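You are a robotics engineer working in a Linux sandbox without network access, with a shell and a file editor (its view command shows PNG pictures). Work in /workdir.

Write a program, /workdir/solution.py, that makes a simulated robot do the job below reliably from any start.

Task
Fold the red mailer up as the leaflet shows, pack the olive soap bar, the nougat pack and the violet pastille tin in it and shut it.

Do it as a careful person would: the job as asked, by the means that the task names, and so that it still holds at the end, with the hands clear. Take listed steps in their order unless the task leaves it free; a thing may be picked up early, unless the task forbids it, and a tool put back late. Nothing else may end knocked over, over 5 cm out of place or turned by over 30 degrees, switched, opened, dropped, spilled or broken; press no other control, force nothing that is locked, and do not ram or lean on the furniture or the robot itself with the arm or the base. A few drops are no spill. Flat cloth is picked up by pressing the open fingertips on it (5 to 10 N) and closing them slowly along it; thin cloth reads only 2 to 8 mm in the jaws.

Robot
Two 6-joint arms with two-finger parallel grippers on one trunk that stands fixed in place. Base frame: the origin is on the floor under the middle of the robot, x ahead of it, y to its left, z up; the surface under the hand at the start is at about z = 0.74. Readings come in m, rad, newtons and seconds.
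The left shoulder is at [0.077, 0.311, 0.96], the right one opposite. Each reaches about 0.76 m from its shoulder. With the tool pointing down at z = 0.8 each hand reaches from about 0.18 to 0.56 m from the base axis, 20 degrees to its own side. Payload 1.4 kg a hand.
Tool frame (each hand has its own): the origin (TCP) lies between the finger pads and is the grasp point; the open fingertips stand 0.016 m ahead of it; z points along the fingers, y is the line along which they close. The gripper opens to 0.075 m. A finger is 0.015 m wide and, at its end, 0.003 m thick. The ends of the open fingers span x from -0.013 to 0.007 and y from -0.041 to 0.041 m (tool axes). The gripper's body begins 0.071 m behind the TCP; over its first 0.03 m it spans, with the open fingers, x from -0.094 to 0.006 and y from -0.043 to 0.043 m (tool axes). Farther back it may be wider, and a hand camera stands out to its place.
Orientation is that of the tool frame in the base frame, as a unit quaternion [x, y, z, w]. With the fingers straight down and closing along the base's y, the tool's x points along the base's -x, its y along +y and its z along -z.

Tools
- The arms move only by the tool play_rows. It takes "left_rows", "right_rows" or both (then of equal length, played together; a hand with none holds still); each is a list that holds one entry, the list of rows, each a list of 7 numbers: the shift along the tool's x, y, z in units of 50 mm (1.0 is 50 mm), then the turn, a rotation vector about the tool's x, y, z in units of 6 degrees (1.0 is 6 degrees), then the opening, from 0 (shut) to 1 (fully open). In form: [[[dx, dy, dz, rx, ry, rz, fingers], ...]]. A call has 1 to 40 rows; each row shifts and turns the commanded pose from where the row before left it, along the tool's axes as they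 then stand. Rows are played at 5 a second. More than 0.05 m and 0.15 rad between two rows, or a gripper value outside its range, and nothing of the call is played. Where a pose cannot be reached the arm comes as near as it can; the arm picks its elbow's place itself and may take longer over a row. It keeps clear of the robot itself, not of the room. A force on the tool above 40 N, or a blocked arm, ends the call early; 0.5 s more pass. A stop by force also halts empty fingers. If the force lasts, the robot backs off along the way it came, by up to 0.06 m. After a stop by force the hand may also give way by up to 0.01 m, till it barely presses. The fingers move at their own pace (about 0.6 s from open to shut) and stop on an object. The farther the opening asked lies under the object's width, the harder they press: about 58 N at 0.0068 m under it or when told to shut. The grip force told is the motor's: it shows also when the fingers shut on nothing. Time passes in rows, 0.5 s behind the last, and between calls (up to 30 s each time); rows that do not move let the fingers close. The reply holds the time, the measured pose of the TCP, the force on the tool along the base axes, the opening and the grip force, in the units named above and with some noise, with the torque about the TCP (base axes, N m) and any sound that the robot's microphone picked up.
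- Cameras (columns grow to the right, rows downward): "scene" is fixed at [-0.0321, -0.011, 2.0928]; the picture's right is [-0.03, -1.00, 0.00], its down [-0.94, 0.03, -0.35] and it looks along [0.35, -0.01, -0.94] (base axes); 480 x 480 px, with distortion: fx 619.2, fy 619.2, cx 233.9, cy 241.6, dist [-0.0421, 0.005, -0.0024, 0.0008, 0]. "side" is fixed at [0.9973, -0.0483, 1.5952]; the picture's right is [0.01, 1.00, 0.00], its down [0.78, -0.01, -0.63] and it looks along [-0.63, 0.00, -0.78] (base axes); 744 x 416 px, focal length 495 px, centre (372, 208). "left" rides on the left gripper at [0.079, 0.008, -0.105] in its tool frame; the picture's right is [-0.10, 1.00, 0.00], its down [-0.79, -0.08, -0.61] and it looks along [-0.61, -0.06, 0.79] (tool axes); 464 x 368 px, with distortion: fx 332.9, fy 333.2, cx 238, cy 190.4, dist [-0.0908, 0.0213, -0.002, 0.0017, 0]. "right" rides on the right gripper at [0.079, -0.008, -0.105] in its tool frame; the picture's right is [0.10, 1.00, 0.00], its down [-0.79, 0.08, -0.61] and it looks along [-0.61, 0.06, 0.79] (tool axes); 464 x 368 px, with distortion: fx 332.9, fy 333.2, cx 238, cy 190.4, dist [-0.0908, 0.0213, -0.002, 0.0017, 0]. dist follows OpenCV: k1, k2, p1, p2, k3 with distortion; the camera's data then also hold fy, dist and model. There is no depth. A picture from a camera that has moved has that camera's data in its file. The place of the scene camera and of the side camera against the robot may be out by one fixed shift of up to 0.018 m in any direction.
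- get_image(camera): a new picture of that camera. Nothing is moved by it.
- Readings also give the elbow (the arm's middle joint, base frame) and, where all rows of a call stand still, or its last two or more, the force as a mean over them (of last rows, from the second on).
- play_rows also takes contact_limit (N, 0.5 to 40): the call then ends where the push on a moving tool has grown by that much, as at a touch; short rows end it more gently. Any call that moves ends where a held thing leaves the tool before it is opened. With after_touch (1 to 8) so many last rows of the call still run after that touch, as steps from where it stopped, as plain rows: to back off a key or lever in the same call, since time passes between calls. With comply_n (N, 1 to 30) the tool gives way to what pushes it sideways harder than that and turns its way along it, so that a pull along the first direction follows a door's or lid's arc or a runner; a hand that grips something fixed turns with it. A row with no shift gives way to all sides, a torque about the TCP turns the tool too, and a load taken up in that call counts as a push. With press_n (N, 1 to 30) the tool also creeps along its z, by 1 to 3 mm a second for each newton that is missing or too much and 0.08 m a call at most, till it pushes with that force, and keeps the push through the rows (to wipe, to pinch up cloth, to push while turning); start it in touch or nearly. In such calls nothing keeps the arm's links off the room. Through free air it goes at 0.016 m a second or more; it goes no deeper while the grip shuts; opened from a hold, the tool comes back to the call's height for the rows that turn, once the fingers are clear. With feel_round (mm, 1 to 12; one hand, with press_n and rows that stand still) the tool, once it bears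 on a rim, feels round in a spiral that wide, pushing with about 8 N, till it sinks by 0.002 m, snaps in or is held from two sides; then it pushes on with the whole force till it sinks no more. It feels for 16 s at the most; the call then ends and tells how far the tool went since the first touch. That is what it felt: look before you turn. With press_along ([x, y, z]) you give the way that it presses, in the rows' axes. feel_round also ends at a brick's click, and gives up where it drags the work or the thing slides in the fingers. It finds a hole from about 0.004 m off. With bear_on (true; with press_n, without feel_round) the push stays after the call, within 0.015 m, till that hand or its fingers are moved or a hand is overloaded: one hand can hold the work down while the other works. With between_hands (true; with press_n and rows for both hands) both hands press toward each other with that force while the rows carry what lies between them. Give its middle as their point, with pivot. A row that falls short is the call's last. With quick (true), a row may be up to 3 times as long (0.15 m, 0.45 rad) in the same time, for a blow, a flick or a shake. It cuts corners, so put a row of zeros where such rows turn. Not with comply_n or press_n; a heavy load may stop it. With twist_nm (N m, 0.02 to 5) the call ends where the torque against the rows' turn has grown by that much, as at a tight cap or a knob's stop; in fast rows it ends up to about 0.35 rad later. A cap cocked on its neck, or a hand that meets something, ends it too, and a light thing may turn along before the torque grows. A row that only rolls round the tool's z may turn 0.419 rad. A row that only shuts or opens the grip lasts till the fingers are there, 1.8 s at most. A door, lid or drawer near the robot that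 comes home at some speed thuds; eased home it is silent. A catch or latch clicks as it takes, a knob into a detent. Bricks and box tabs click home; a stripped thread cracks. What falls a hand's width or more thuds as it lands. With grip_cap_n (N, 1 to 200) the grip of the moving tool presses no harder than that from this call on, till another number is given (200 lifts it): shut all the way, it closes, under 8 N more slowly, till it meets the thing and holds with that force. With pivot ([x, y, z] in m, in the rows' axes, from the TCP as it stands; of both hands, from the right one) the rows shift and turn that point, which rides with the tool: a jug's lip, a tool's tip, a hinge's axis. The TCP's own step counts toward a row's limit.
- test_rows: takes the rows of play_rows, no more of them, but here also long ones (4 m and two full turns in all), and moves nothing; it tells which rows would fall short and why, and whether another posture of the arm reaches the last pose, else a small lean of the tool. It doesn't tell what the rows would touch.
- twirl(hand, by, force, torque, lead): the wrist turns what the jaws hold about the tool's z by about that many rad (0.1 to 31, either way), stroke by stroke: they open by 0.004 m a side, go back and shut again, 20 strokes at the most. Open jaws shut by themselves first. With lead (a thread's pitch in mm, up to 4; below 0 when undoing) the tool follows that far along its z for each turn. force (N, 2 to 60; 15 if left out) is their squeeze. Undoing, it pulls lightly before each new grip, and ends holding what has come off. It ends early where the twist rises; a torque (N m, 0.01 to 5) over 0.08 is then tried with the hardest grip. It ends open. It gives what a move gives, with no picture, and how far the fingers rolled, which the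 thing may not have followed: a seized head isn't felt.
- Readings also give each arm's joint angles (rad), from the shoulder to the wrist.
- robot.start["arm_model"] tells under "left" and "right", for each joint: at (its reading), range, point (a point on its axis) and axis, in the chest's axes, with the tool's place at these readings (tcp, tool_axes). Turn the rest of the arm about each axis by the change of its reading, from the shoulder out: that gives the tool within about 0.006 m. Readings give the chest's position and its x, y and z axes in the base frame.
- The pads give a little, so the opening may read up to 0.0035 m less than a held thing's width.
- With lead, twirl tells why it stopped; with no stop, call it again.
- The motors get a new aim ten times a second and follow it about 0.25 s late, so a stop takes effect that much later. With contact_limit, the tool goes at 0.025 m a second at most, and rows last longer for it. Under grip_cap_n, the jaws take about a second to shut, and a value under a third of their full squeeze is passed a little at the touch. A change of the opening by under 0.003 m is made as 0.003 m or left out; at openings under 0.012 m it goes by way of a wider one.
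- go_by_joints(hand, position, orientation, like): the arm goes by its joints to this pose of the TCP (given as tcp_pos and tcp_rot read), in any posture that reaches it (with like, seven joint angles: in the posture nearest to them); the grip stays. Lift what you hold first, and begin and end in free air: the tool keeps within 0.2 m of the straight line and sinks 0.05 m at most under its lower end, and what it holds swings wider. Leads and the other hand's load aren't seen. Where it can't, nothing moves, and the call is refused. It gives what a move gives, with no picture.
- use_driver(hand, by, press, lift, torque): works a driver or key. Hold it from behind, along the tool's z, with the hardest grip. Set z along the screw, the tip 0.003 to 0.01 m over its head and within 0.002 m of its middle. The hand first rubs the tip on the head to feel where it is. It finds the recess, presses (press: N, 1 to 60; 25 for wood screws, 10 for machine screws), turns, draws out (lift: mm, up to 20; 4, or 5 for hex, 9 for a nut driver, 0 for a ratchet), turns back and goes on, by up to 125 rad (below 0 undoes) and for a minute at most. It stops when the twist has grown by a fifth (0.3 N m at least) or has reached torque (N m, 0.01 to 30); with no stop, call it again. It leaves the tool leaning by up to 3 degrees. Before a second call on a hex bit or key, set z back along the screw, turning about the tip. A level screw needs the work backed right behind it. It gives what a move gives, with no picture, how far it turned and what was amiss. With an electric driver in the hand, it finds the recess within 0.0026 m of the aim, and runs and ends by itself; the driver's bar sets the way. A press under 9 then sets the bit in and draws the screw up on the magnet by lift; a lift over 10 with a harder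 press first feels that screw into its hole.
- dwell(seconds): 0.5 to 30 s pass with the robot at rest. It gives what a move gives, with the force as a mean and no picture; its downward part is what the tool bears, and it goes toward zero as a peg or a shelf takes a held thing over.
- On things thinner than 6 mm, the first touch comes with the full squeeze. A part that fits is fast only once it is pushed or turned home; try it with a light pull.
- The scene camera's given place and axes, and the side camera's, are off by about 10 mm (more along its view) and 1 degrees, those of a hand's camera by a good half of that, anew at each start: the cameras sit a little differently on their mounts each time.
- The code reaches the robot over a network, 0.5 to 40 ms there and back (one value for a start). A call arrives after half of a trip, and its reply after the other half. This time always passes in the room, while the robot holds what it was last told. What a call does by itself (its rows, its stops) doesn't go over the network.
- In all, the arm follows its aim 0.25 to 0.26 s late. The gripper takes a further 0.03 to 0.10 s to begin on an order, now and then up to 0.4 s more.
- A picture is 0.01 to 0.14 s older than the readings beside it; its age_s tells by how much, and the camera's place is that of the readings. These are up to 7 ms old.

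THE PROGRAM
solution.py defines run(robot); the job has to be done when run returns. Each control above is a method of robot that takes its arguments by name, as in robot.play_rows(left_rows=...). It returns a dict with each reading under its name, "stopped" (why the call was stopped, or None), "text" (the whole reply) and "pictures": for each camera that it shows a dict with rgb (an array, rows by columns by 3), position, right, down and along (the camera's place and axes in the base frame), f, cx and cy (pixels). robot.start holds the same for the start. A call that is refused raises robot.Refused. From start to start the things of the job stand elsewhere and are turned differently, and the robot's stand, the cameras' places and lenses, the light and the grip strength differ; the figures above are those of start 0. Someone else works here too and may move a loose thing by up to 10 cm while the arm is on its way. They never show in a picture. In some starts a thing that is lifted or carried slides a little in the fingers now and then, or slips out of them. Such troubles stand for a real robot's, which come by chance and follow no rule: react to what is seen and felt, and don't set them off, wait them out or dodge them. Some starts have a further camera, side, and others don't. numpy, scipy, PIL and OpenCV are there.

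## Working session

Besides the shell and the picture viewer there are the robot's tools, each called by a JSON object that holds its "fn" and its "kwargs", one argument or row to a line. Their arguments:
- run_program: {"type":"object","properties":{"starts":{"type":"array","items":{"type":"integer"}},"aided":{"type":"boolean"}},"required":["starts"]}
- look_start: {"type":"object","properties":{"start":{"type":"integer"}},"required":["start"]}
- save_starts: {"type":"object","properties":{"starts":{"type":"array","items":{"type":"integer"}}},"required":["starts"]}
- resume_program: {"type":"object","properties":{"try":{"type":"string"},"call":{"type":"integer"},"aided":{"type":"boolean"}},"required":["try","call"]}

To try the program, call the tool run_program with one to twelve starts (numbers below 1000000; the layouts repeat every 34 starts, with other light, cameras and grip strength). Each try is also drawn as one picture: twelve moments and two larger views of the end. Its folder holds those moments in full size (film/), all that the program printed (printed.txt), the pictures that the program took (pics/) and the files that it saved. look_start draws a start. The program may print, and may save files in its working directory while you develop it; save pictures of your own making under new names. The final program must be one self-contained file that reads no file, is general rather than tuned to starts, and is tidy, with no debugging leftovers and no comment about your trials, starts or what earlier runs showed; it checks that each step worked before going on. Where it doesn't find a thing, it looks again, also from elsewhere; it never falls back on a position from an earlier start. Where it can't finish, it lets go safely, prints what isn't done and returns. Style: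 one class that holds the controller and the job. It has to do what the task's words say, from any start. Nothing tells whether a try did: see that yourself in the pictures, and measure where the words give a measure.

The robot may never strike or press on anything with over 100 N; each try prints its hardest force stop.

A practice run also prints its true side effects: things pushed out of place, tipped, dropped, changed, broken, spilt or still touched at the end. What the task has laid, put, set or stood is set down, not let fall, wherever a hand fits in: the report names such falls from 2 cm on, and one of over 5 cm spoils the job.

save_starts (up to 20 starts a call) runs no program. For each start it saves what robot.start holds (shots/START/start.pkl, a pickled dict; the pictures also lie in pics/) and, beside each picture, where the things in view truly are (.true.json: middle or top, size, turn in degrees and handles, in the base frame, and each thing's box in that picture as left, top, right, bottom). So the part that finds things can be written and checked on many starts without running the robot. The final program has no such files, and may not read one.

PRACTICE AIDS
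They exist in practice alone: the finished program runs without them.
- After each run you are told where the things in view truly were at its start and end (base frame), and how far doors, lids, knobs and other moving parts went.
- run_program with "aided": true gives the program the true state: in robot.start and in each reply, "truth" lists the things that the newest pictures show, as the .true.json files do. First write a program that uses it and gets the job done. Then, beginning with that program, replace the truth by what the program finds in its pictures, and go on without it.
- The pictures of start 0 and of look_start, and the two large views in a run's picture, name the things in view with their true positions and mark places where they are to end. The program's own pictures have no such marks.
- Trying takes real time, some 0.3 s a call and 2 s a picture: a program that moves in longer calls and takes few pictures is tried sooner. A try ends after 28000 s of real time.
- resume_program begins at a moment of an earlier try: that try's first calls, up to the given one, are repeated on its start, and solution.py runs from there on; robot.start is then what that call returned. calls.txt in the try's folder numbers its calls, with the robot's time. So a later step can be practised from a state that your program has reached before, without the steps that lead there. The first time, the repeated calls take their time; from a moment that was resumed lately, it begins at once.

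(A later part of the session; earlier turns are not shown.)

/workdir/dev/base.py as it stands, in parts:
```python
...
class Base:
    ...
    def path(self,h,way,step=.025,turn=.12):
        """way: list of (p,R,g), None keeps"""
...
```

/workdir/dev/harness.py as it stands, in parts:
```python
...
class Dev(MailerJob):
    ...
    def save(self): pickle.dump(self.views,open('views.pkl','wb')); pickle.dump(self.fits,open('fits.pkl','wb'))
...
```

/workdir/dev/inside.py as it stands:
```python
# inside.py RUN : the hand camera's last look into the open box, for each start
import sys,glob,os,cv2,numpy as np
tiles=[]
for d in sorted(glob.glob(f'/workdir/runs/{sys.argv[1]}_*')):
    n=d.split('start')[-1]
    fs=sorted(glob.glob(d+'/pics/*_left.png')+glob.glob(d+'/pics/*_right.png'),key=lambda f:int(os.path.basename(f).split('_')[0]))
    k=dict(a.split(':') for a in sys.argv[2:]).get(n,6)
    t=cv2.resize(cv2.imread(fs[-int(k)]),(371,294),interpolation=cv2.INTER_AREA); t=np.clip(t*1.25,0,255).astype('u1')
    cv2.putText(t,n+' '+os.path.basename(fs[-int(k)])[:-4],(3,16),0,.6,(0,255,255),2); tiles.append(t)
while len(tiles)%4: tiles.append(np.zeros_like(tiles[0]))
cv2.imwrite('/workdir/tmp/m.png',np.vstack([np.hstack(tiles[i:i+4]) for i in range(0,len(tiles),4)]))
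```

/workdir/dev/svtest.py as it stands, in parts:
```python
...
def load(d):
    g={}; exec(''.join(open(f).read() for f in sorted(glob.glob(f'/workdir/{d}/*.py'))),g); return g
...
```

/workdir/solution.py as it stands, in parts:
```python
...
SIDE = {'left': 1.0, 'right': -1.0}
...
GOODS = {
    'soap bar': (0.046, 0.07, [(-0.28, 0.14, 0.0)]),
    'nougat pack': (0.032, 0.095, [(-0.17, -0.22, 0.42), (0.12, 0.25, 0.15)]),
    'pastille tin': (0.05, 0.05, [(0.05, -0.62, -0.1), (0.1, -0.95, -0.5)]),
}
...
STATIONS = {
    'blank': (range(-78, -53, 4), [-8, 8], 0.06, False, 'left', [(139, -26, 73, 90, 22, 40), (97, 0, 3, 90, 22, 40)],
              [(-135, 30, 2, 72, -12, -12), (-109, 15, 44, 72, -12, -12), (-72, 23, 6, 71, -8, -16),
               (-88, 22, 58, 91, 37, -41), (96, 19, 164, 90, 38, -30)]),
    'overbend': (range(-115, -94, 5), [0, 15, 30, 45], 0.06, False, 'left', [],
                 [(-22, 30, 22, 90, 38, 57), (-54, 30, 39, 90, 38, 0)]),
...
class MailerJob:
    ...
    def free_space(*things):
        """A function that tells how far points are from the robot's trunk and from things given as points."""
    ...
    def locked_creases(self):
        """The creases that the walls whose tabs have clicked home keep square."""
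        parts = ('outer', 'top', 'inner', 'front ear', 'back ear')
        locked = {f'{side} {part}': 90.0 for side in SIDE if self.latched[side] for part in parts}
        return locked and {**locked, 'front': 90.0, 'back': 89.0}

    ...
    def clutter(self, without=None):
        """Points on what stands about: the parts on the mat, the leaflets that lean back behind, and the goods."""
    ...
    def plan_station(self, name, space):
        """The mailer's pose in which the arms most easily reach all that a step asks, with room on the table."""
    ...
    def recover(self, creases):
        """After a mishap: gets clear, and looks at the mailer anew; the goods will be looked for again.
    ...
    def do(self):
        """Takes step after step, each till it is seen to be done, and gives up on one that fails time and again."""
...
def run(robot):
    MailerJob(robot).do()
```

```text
truly, at the end (base frame, m): red mailer middle [0.365, 0.006, 0.741], turned -83.0 degrees; small tower leg middle [0.349, -0.414, 0.766], turned -90.0 degrees; small tower leg middle [0.355, -0.483, 0.766], turned 90.0 degrees; small tower leg middle [0.349, -0.546, 0.766], turned 0.0 degrees; tower arch middle [0.418, -0.435, 0.762], turned -90.0 degrees; tower arch middle [0.418, -0.52, 0.762], turned -90.0 degrees; small tower leg middle [0.349, -0.603, 0.766], turned -90.0 degrees; tower arch middle [0.47, -0.435, 0.762], turned -90.0 degrees; tower arch middle [0.47, -0.52, 0.762], turned -90.0 degrees; narrow tower shaft middle [0.39, -0.66, 0.761], turned -90.0 degrees; large tower leg middle [0.547, -0.431, 0.773], turned 180.0 degrees; large tower leg middle [0.537, -0.517, 0.773], turned -90.0 degrees; red mailer right wall top middle [0.376, -0.083, 0.805], turned to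 89.1 degrees (shut 90.0, open 0.0); large tower leg middle [0.62, -0.441, 0.773], turned 0.0 degrees; red mailer right outer wall middle [0.376, -0.087, 0.773], turned to 89.6 degrees (shut 90.0, open 0.0); large tower leg middle [0.62, -0.517, 0.773], turned -90.0 degrees
truly, parts that move: red mailer left front ear turns from 90 (shut) to 0 (open) degrees: -0 at the start, -20.2 to 153 on the way, 89.5 at the end; red mailer right front ear turns from 90 (shut) to 0 (open) degrees: -0 at the start, -20.2 to 153.6 on the way, 89.5 at the end; red mailer front wall turns from 90 (shut) to 0 (open) degrees: 0 at the start, -2.5 to 145.3 on the way, 89.1 at the end; red mailer left outer wall turns from 90 (shut) to 0 (open) degrees: -0 at the start, -0 to 90.4 on the way, 89.6 at the end; red mailer left wall top turns from 90 (shut) to 0 (open) degrees: 0 at the start, -0.1 to 98.4 on the way, 92.7 at the end; red mailer right outer wall turns from 90 (shut) to 0 (open) degrees: -0 at the start, -0 to 90.6 on the way, 89.6 at the end; red mailer right wall top turns from 90 (shut) to 0 (open) degrees: 0 at the start, 0 to 97.8 on the way, 89.1 at the end; red mailer left inner wall turns from 90 (shut) to 0 (open) degrees: 0 at the start, 0 to 111.2 on the way, 86.6 at the end
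The mailer is folded, packed and shut.

start 23824: the program ran to its end; ended at 1163 s after 578 calls; force stops 0; side effects: none; picture: runs/114_start23824/film.png
truly, at the start (base frame, m): red mailer middle [0.379, -0.058, 0.741], turned -106.0 degrees; olive soap bar middle [0.322, 0.166, 0.748], turned -75.0 degrees; red mailer inside top [0.383, -0.059, 0.743], turned -106.0 degrees; nougat pack middle [0.516, -0.346, 0.748], turned 124.0 degrees; violet pastille tin middle [0.561, 0.143, 0.748], turned -77.0 degrees; red mailer left front ear middle [0.33, 0.074, 0.741], turned to -0.0 degrees (shut 90.0, open 0.0); red mailer right inner wall middle [0.325, -0.245, 0.741], turned to 0.0 degrees (shut 90.0, open 0.0); red mailer right wall top middle [0.335, -0.212, 0.741], turned to 0.0 degrees (shut 90.0, open 0.0); red mailer right outer wall middle [0.344, -0.178, 0.741], turned to -0.0 degrees (shut 90.0, open 0.0); red mailer right back ear middle [0.428, -0.191, 0.741], turned to 0.0 degrees (shut 90.0, open 0.0); red mailer left wall top middle [0.423, 0.095, 0.741], turned to 0.0 degrees (shut 90.0, open 0.0); red mailer left outer wall middle [0.414, 0.062, 0.741], turned to -0.0 degrees (shut 90.0, open 0.0); red mailer left inner wall middle [0.433, 0.128, 0.741], turned to 0.0 degrees (shut 90.0, open 0.0); red mailer right lid wing middle [0.513, -0.206, 0.741], turned to 0.0 degrees (shut 90.0, open 0.0); red mailer front wall middle [0.297, -0.034, 0.741], turned to 0.0 degrees (shut 90.0, open 0.0); red mailer right front ear middle [0.267, -0.144, 0.741], turned to -0.0 degrees (shut 90.0, open 0.0)
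truly, at the end (base frame, m): small tower leg middle [0.249, -0.464, 0.766], turned -90.0 degrees; tower arch middle [0.318, -0.485, 0.762], turned -90.0 degrees; small tower leg middle [0.255, -0.533, 0.766], turned 90.0 degrees; tower arch middle [0.37, -0.485, 0.762], turned -90.0 degrees; tower arch middle [0.318, -0.57, 0.762], turned -90.0 degrees; small tower leg middle [0.249, -0.596, 0.766], turned 0.0 degrees; tower arch middle [0.37, -0.57, 0.762], turned -90.0 degrees; large tower leg middle [0.447, -0.481, 0.773], turned 180.0 degrees; small tower leg middle [0.249, -0.653, 0.766], turned -90.0 degrees; large tower leg middle [0.437, -0.567, 0.773], turned -90.0 degrees; large tower leg middle [0.52, -0.491, 0.773], turned 0.0 degrees; narrow tower shaft middle [0.29, -0.71, 0.761], turned -90.0 degrees; large tower leg middle [0.52, -0.567, 0.773], turned -90.0 degrees; red mailer right wall top middle [0.383, -0.122, 0.804], turned to 92.5 degrees (shut 90.0, open 0.0); red mailer right outer wall middle [0.384, -0.125, 0.773], turned to 89.6 degrees (shut 90.0, open 0.0); red mailer right inner wall middle [0.383, -0.118, 0.773], turned to 86.8 degrees (shut 90.0, open 0.0)
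truly, parts that move: red mailer left front ear turns from 90 (shut) to 0 (open) degrees: -0 at the start, -17.5 to 151 on the way, 89.5 at the end; red mailer right inner wall turns from 90 (shut) to 0 (open) degrees: 0 at the start, 0 to 112.2 on the way, 86.8 at the end; red mailer right wall top turns from 90 (shut) to 0 (open) degrees: 0 at the start, 0 to 98.1 on the way, 92.5 at the end; red mailer right outer wall turns from 90 (shut) to 0 (open) degrees: -0 at the start, -0 to 90.7 on the way, 89.6 at the end; red mailer right back ear turns from 90 (shut) to 0 (open) degrees: 0 at the start, -24.4 to 150.4 on the way, 89.5 at the end; red mailer left wall top turns from 90 (shut) to 0 (open) degrees: 0 at the start, -0.2 to 98.2 on the way, 92.5 at the end; red mailer left outer wall turns from 90 (shut) to 0 (open) degrees: -0 at the start, -0 to 90.4 on the way, 89.6 at the end; red mailer left inner wall turns from 90 (shut) to 0 (open) degrees: 0 at the start, 0 to 116.4 on the way, 86.8 at the end
The mailer is folded, packed and shut.

start 23828: the program ran to its end; ended at 1298 s after 580 calls; force stops 0; side effects: none; picture: runs/114_start23828/film.png
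truly, at the start (base frame, m): red mailer middle [0.485, -0.128, 0.741], turned -112.0 degrees; olive soap bar middle [0.676, 0.065, 0.748], turned 102.0 degrees; red mailer inside top [0.488, -0.13, 0.743], turned -112.0 degrees; nougat pack middle [0.516, -0.387, 0.748], turned -93.0 degrees; violet pastille tin middle [0.418, 0.167, 0.748], turned 115.0 degrees; red mailer right front ear middle [0.364, -0.202, 0.741], turned to -0.0 degrees (shut 90.0, open 0.0); red mailer right wall top middle [0.424, -0.276, 0.741], turned to 0.0 degrees (shut 90.0, open 0.0); red mailer right outer wall middle [0.437, -0.244, 0.741], turned to -0.0 degrees (shut 90.0, open 0.0); red mailer right inner wall middle [0.411, -0.308, 0.741], turned to 0.0 degrees (shut 90.0, open 0.0); red mailer front wall middle [0.406, -0.096, 0.741], turned to 0.0 degrees (shut 90.0, open 0.0); red mailer right back ear middle [0.519, -0.265, 0.741], turned to 0.0 degrees (shut 90.0, open 0.0); small tower leg middle [0.399, -0.464, 0.766], turned -90.0 degrees; red mailer back wall middle [0.564, -0.161, 0.741], turned to -0.0 degrees (shut 90.0, open 0.0); red mailer left front ear middle [0.45, 0.009, 0.741], turned to -0.0 degrees (shut 90.0, open 0.0); tower arch middle [0.468, -0.485, 0.762], turned -90.0 degrees; red mailer right lid wing middle [0.602, -0.29, 0.741], turned to 0.0 degrees (shut 90.0, open 0.0)
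truly, at the end (base frame, m): small tower leg middle [0.399, -0.464, 0.766], turned -90.0 degrees; small tower leg middle [0.405, -0.533, 0.766], turned 90.0 degrees; small tower leg middle [0.399, -0.596, 0.766], turned 0.0 degrees; tower arch middle [0.468, -0.485, 0.762], turned -90.0 degrees; tower arch middle [0.468, -0.57, 0.762], turned -90.0 degrees; small tower leg middle [0.399, -0.653, 0.766], turned -90.0 degrees; tower arch middle [0.52, -0.485, 0.762], turned -90.0 degrees; tower arch middle [0.52, -0.57, 0.762], turned -90.0 degrees; narrow tower shaft middle [0.44, -0.71, 0.761], turned -90.0 degrees; large tower leg middle [0.597, -0.481, 0.773], turned 180.0 degrees; red mailer right wall top middle [0.419, -0.105, 0.805], turned to 86.0 degrees (shut 90.0, open 0.0); large tower leg middle [0.587, -0.567, 0.773], turned -90.0 degrees; red mailer right outer wall middle [0.419, -0.109, 0.773], turned to 89.6 degrees (shut 90.0, open 0.0); red mailer right inner wall middle [0.418, -0.102, 0.774], turned to 93.3 degrees (shut 90.0, open 0.0)
truly, parts that move: red mailer right front ear turns from 90 (shut) to 0 (open) degrees: -0 at the start, -19.6 to 154.5 on the way, 89.5 at the end; red mailer right wall top turns from 90 (shut) to 0 (open) degrees: 0 at the start, 0 to 97.7 on the way, 86 at the end; red mailer right outer wall turns from 90 (shut) to 0 (open) degrees: -0 at the start, -2.1 to 90.6 on the way, 89.6 at the end; red mailer right inner wall turns from 90 (shut) to 0 (open) degrees: 0 at the start, 0 to 112.9 on the way, 93.3 at the end; red mailer front wall turns from 90 (shut) to 0 (open) degrees: 0 at the start, -1.5 to 145.1 on the way, 89.4 at the end; red mailer right back ear turns from 90 (shut) to 0 (open) degrees: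 0 at the start, -21.7 to 143.5 on the way, 89.5 at the end; red mailer back wall turns from 90 (shut) to 0 (open) degrees: -0 at the start, -0 to 145.6 on the way, 91 at the end; red mailer left front ear turns from 90 (shut) to 0 (open) degrees: -0 at the start, -19.6 to 151.2 on the way, 89.5 at the end
While moving the pastille tin aside: stopped in row 1 (left hand): the held thing left the tool; the commanded pose is now the measured one
The mailer is folded, packed and shut.
```

```bash
cd /workdir && export OMP_NUM_THREADS=1 && cmp solution.py runs/114_start23802/solution.py && cmp solution.py tmp/final_113.py && echo "solution.py is the file that ran"; python3 dev/ends.py 114 && cp tmp/m.png tmp/ends114.png && python3 dev/inside.py 114 && cp tmp/m.png tmp/inside114.png; sed -n 1,60p src/30_cal.py | grep -n "stations\|def " ; grep -n "self.stations\b.*=" src/*.py; sed -n 488,510p runs/112_start20424/calls.txt | tr '\n' ';'
```

```text
solution.py is the file that ran
5:    def lean(yaw=0.0, pitch=0.0, roll=0.0):
11:    def viewpoints(self, hand, count):
42:    def fingertips(self, views):
58:    def solve_calibration(self, shots, stated, tips):
src/00_head.py:176:        self.stations, self.last_drags = {}, 0
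src/30_cal.py:147:        self.stations = {name: self.plan_station(name, space) for name in STATIONS}
src/42_plan.py:63:                gaps.append(np.linalg.norm(local([self.stations[step]]) - finger, axis=-1) - 0.022)
src/50_steps.py:191:        self.hold(holder, self.stations[f'{side} wall'], front=front)
488 1078.8 s play_rows;489 1084.7 s play_rows;490 1084.7 s get_image;491 1089.5 s play_rows;492 1090.2 s play_rows;493 1090.9 s play_rows;494 1091.6 s play_rows;495 1091.6 s get_image;496 1092.8 s play_rows;497 1093.9 s play_rows;498 1095.0 s play_rows;499 1096.2 s play_rows;500 1097.3 s play_rows;501 1098.4 s play_rows;502 1099.5 s play_rows;503 1101.1 s play_rows;504 1102.2 s play_rows;505 1103.6 s play_rows;506 1105.3 s play_rows;507 1109.7 s play_rows;508 1110.9 s play_rows;509 1110.9 s get_image;510 1118.6 s play_rows;
```

View /workdir/tmp/ends114.png

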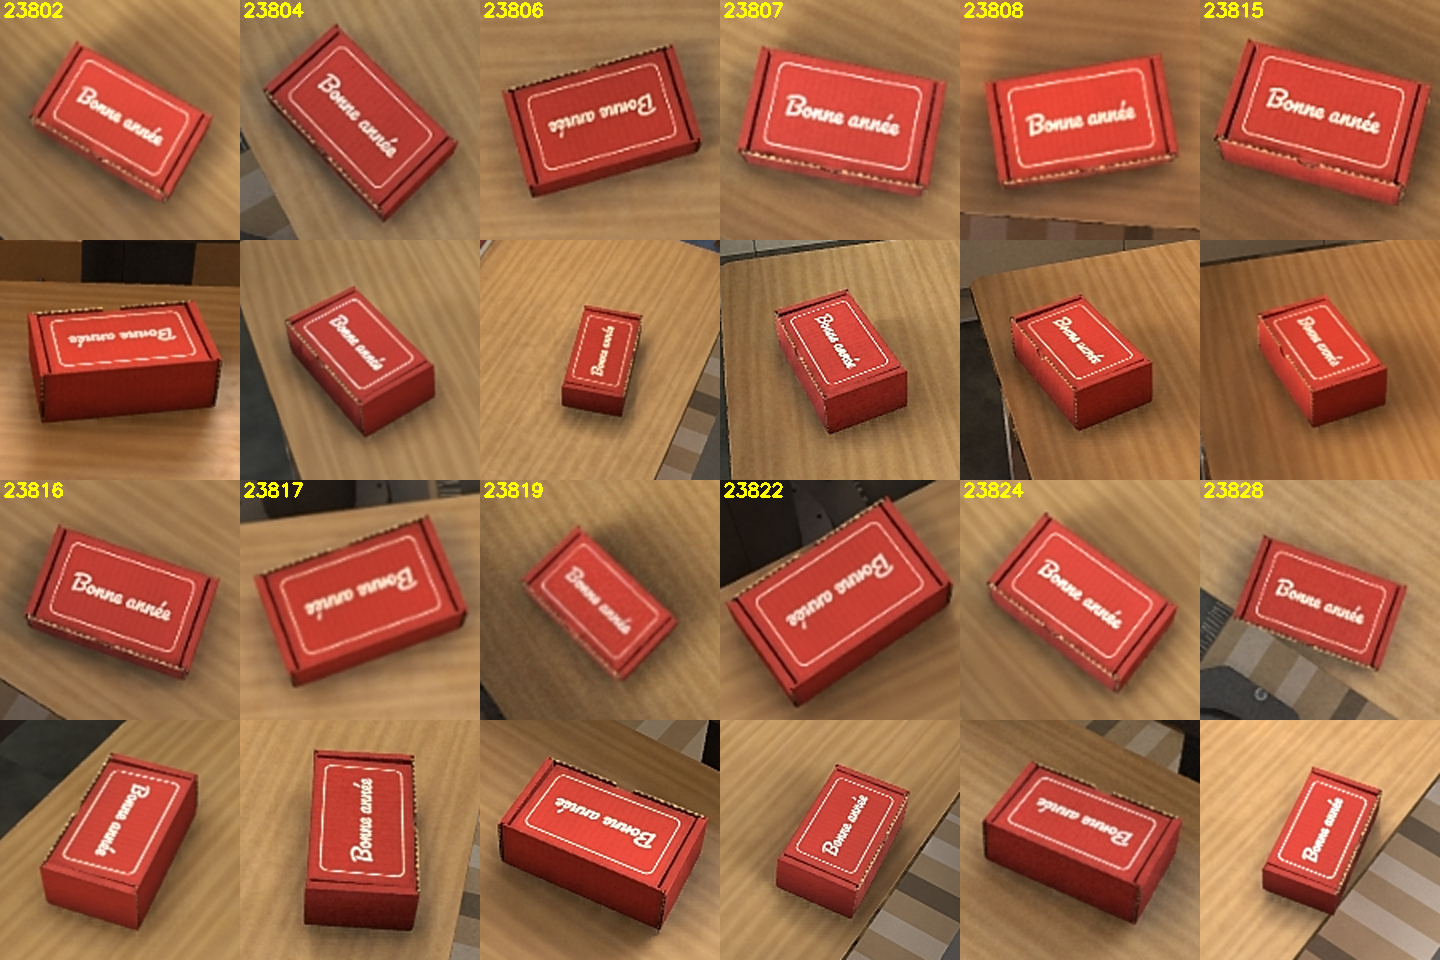

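View /workdir/tmp/inside114.png

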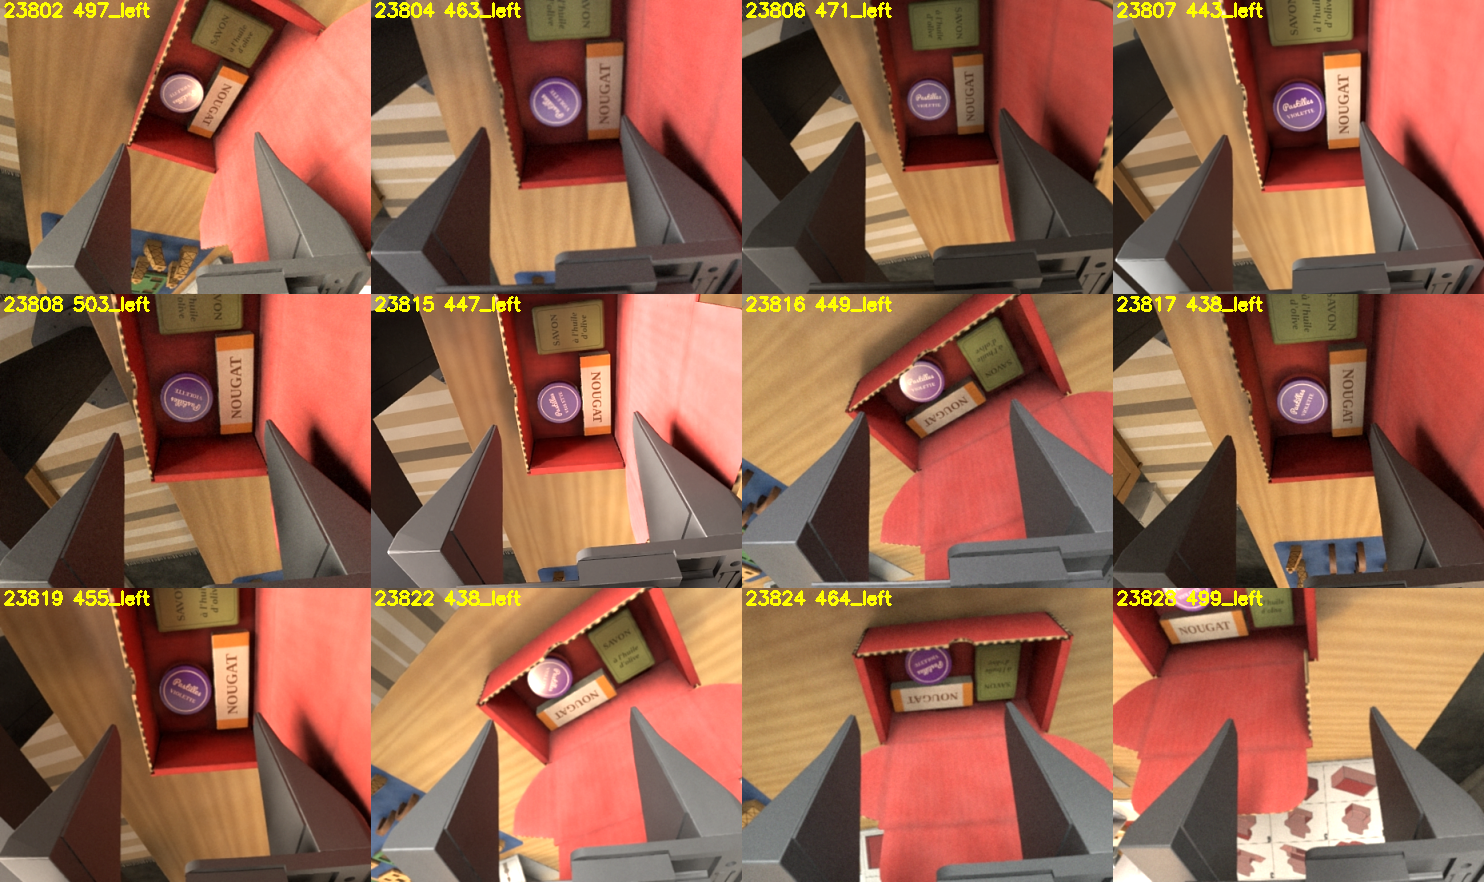

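```bash
cd /workdir && export OMP_NUM_THREADS=1 && sed -n 164,172p solution.py && sed -n 140,150p src/30_cal.py && cat > dev/mkresume.py <<'EOF'
import glob,pickle,base64,zlib,numpy as np
src=open('/workdir/tmp/final_113.py').read()
exec(src)
class R: start=pickle.load(open('/workdir/shots/20424/start.pkl','rb'))
R.start['pictures'].pop('side')
st,views=pickle.load(open('/workdir/tmp/sv_20424.pkl','rb'))
j=MailerJob(R); j.__dict__.update(st)
space=j.free_space(j.clutter())
stations={n:j.plan_station(n,space) for n in STATIONS}; print({k:np.round(v,3) for k,v in stations.items() if 'wing' in k or k=='lid'})
keep={k:v for k,v in st.items() if k not in('sent','goal','trim','rim','chance','decoys')}; keep['stations']=stations
print(list(keep))
blob=base64.b85encode(zlib.compress(pickle.dumps(keep))).decode()
tail=f'''def run(robot):
    import base64, pickle, zlib
    robot.start['pictures'] = {{}}
    job = MailerJob(robot)
    job.__dict__.update(pickle.loads(zlib.decompress(base64.b85decode({blob!r}))))
    job.latched = dict.fromkeys(SIDE, True)
    job.fold.update(job.locked_creases())
    job.fold.update({{'lid': 5, 'flap': 71, 'left wing': 85, 'right wing': 89}})
    job.box, job.goods = np.array([0.384, -0.027, 7.9]), {{}}
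    job.packed, job.carried = dict.fromkeys(GOODS, np.zeros(3)), set(GOODS)
    fit = job.fit_mailer
    def told(views, doubtful):
        fit(views, doubtful)
        print([v['name'] for v in views], np.round(job.box, 3), {{k: round(float(job.fold[k])) for k in ('lid', 'flap', 'left wing', 'right wing')}})
    job.fit_mailer = told
    job.recover(('lid', 'flap', 'left wing', 'right wing'))
    job.do()
'''
a="def run(robot):\n    MailerJob(robot).do()\n"; assert src.endswith(a)
open('/workdir/solution.py','w').write(src[:-len(a)]+tail)
EOF
python3 dev/mkresume.py; grep -n "self.packed\|self.carried" src/*.py | cut -c1-170; python3 - <<'EOF'
import pickle
exec(open('/workdir/solution.py').read())
class Stop(Exception): pass
class R:
    start=pickle.load(open('/workdir/shots/20424/start.pkl','rb'))
    class Refused(Exception): pass
    def play_rows(s,**k): raise Stop
    def get_image(s,**k): raise Stop
try: run(R())
except Stop: print('reaches first call')
EOF
```

```text
    """One attempt at a step went wrong."""


class MailerJob:
    def __init__(self, robot):
        self.robot = robot
        self.reading = robot.start
        self.offset = {hand: np.zeros(6) for hand in SIDE}
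        self.base = {hand: (np.zeros(3), np.eye(3)) for hand in SIDE}
        for view in fixed:
            self.fit_camera(view, (20, 12, 6, 3, 3), (0.012, 0.015))
            self.mount[view['name']] = (view['place'], view['axes'])
        for view in close:
            self.place_camera(view)
        self.survey(fixed + close)
        space = self.free_space(self.clutter())
        self.stations = {name: self.plan_station(name, space) for name in STATIONS}
{'left wing': array([ 0.41, -0.1 ,  4.  ]), 'right wing': array([ 0.41, -0.1 , -4.  ]), 'lid': array([ 0.37, -0.03,  8.  ])}
['offset', 'base', 'stations', 'last_drags', 'seating', 'load', 'latched', 'wings_in', 'shut', 'mount', 'fixed', 'box', 'fold', 'wood', 'surely_table', 'near', 'left', 'right', 'far', 'goods', 'packed', 'carried']
src/00_head.py:193:        self.goods, self.packed, self.carried, self.decoys = {}, {}, set(), collections.defaultdict(list)
src/45_goods.py:205:        self.carried.add(name)
src/45_goods.py:236:        pose = self.look_inside(name, 'left') if name in self.carried else None
src/45_goods.py:252:        self.packed[name] = pose
src/60_job.py:26:            if name not in self.goods and name not in self.carried:
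src/60_job.py:45:            if name not in self.packed:
reaches first call
```

{"fn": "resume_program", "kwargs": {
  "try": "112_start20424",
  "call": 502
}}

```text
start 20424: the program ran to its end; ended at 1416 s after 118 calls; force stops 0; side effects: none; picture: runs/115_start20424/film.png
truly, at the start (base frame, m): red mailer middle [0.379, -0.058, 0.741], turned -106.0 degrees; olive soap bar middle [0.322, 0.166, 0.748], turned -75.0 degrees; red mailer inside top [0.383, -0.059, 0.743], turned -106.0 degrees; nougat pack middle [0.516, -0.346, 0.748], turned 124.0 degrees; violet pastille tin middle [0.561, 0.143, 0.748], turned -77.0 degrees; red mailer left front ear middle [0.33, 0.074, 0.741], turned to -0.0 degrees (shut 90.0, open 0.0); red mailer left outer wall middle [0.414, 0.062, 0.741], turned to -0.0 degrees (shut 90.0, open 0.0); red mailer left wall top middle [0.423, 0.095, 0.741], turned to 0.0 degrees (shut 90.0, open 0.0); red mailer left inner wall middle [0.433, 0.128, 0.741], turned to 0.0 degrees (shut 90.0, open 0.0); red mailer front wall middle [0.297, -0.034, 0.741], turned to 0.0 degrees (shut 90.0, open 0.0); red mailer right front ear middle [0.267, -0.144, 0.741], turned to -0.0 degrees (shut 90.0, open 0.0); red mailer right outer wall middle [0.344, -0.178, 0.741], turned to -0.0 degrees (shut 90.0, open 0.0); red mailer left back ear middle [0.491, 0.028, 0.741], turned to 0.0 degrees (shut 90.0, open 0.0); red mailer right wall top middle [0.335, -0.212, 0.741], turned to 0.0 degrees (shut 90.0, open 0.0); red mailer right inner wall middle [0.325, -0.245, 0.741], turned to 0.0 degrees (shut 90.0, open 0.0); red mailer right back ear middle [0.428, -0.191, 0.741], turned to 0.0 degrees (shut 90.0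, open 0.0)
truly, at the end (base frame, m): red mailer middle [0.375, -0.033, 0.741], turned -83.0 degrees; olive soap bar middle [0.372, 0.013, 0.751], turned -83.0 degrees; red mailer inside top [0.379, -0.033, 0.743], turned -83.0 degrees; nougat pack middle [0.414, -0.064, 0.751], turned -171.0 degrees; violet pastille tin middle [0.368, -0.068, 0.752], turned -60.0 degrees; small tower leg middle [0.249, -0.464, 0.766], turned -90.0 degrees; tower arch middle [0.318, -0.485, 0.762], turned -90.0 degrees; small tower leg middle [0.255, -0.533, 0.766], turned 90.0 degrees; tower arch middle [0.37, -0.485, 0.762], turned -90.0 degrees; tower arch middle [0.318, -0.57, 0.762], turned -90.0 degrees; small tower leg middle [0.249, -0.596, 0.766], turned 0.0 degrees; tower arch middle [0.37, -0.57, 0.762], turned -90.0 degrees; large tower leg middle [0.447, -0.481, 0.773], turned 180.0 degrees; small tower leg middle [0.249, -0.653, 0.766], turned -90.0 degrees; large tower leg middle [0.437, -0.567, 0.773], turned -90.0 degrees; large tower leg middle [0.52, -0.491, 0.773], turned 0.0 degrees
truly, parts that move: red mailer left front ear turns from 90 (shut) to 0 (open) degrees: -0 at the start, -16 to 149.1 on the way, 89.5 at the end; red mailer left outer wall turns from 90 (shut) to 0 (open) degrees: -0 at the start, -0 to 90.4 on the way, 89.6 at the end; red mailer left wall top turns from 90 (shut) to 0 (open) degrees: 0 at the start, -0.2 to 98.2 on the way, 92.5 at the end; red mailer left inner wall turns from 90 (shut) to 0 (open) degrees: 0 at the start, 0 to 113.4 on the way, 86.9 at the end; red mailer front wall turns from 90 (shut) to 0 (open) degrees: 0 at the start, -2 to 143.8 on the way, 89.1 at the end; red mailer right front ear turns from 90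 (shut) to 0 (open) degrees: -0 at the start, -16 to 152.9 on the way, 89.5 at the end; red mailer right outer wall turns from 90 (shut) to 0 (open) degrees: -0 at the start, -0 to 90.6 on the way, 89.6 at the end; red mailer left back ear turns from 90 (shut) to 0 (open) degrees: 0 at the start, -22.6 to 141.9 on the way, 89.5 at the end
['scene'] [ 0.356 -0.019 14.357] {'lid': 6, 'flap': 75, 'left wing': 79, 'right wing': 91}
['scene', 'left'] [ 0.356 -0.018 14.515] {'lid': 6, 'flap': 70, 'left wing': 79, 'right wing': 93}
['scene'] [ 3.5500e-01 -1.2000e-02  1.3454e+01] {'lid': 6, 'flap': 71, 'left wing': 84, 'right wing': 93}
['scene'] [ 0.399 -0.09   4.448] {'lid': 0, 'flap': 70, 'left wing': 85, 'right wing': 92}
['scene', 'left'] [ 0.4   -0.091  4.818] {'lid': -3, 'flap': 74, 'left wing': 90, 'right wing': 91}
['scene'] [ 0.4   -0.093  6.384] {'lid': -3, 'flap': 75, 'left wing': 90, 'right wing': 92}
['scene'] [ 0.403 -0.101 -2.03 ] {'lid': -3, 'flap': 75, 'left wing': 90, 'right wing': 92}
['scene', 'right'] [ 0.404 -0.102 -2.911] {'lid': -3, 'flap': 76, 'left wing': 89, 'right wing': 96}
['scene'] [ 0.403 -0.101 -1.729] {'lid': -3, 'flap': 76, 'left wing': 89, 'right wing': 96}
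['scene'] [ 0.381 -0.036  7.461] {'lid': 3, 'flap': 76, 'left wing': 83, 'right wing': 96}
['scene'] [ 0.382 -0.036  7.097] {'lid': 4, 'flap': 76, 'left wing': 83, 'right wing': 96}
['scene', 'left', 'right'] [ 0.373 -0.035  7.075] {'lid': 95, 'flap': 135, 'left wing': 90, 'right wing': 105}
The mailer is folded, packed and shut.
```

```bash
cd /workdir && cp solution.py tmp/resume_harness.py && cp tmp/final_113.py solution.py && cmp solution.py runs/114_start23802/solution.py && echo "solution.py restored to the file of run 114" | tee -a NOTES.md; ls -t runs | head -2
```

```text
solution.py restored to the file of run 114
115_start20424
114_start23808
```

```bash
cd /workdir && python3 - <<'EOF'
import glob,os
from PIL import Image
fs=sorted(glob.glob('runs/115_start20424/pics/*.png'),key=lambda f:int(os.path.basename(f).split('_')[0]))[-3:]
out=Image.new('RGB',(1440,480))
for i,f in enumerate(fs): out.paste(Image.open(f).convert('RGB'),(480*i,0))
out.save('tmp/m.png'); print(fs)
EOF
tail -3 solution.py; cmp solution.py runs/114_start23828/solution.py && echo final-ok
```

```text
['runs/115_start20424/pics/668_left.png', 'runs/115_start20424/pics/671_right.png', 'runs/115_start20424/pics/673_scene.png']

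def run(robot):
    MailerJob(robot).do()
final-ok
```

View /workdir/tmp/m.png

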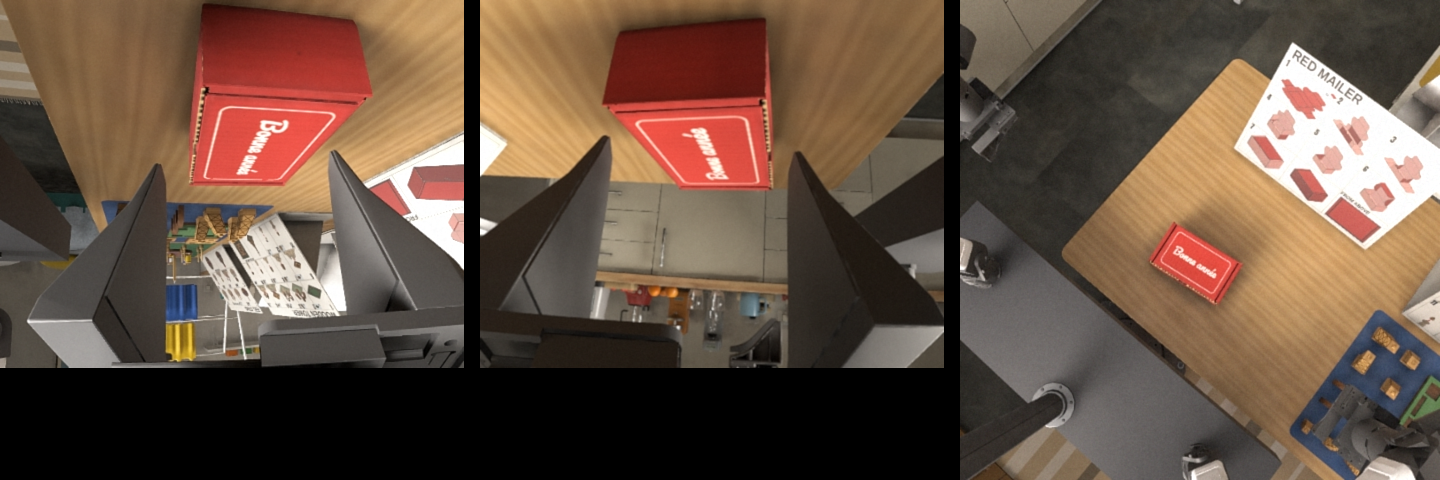

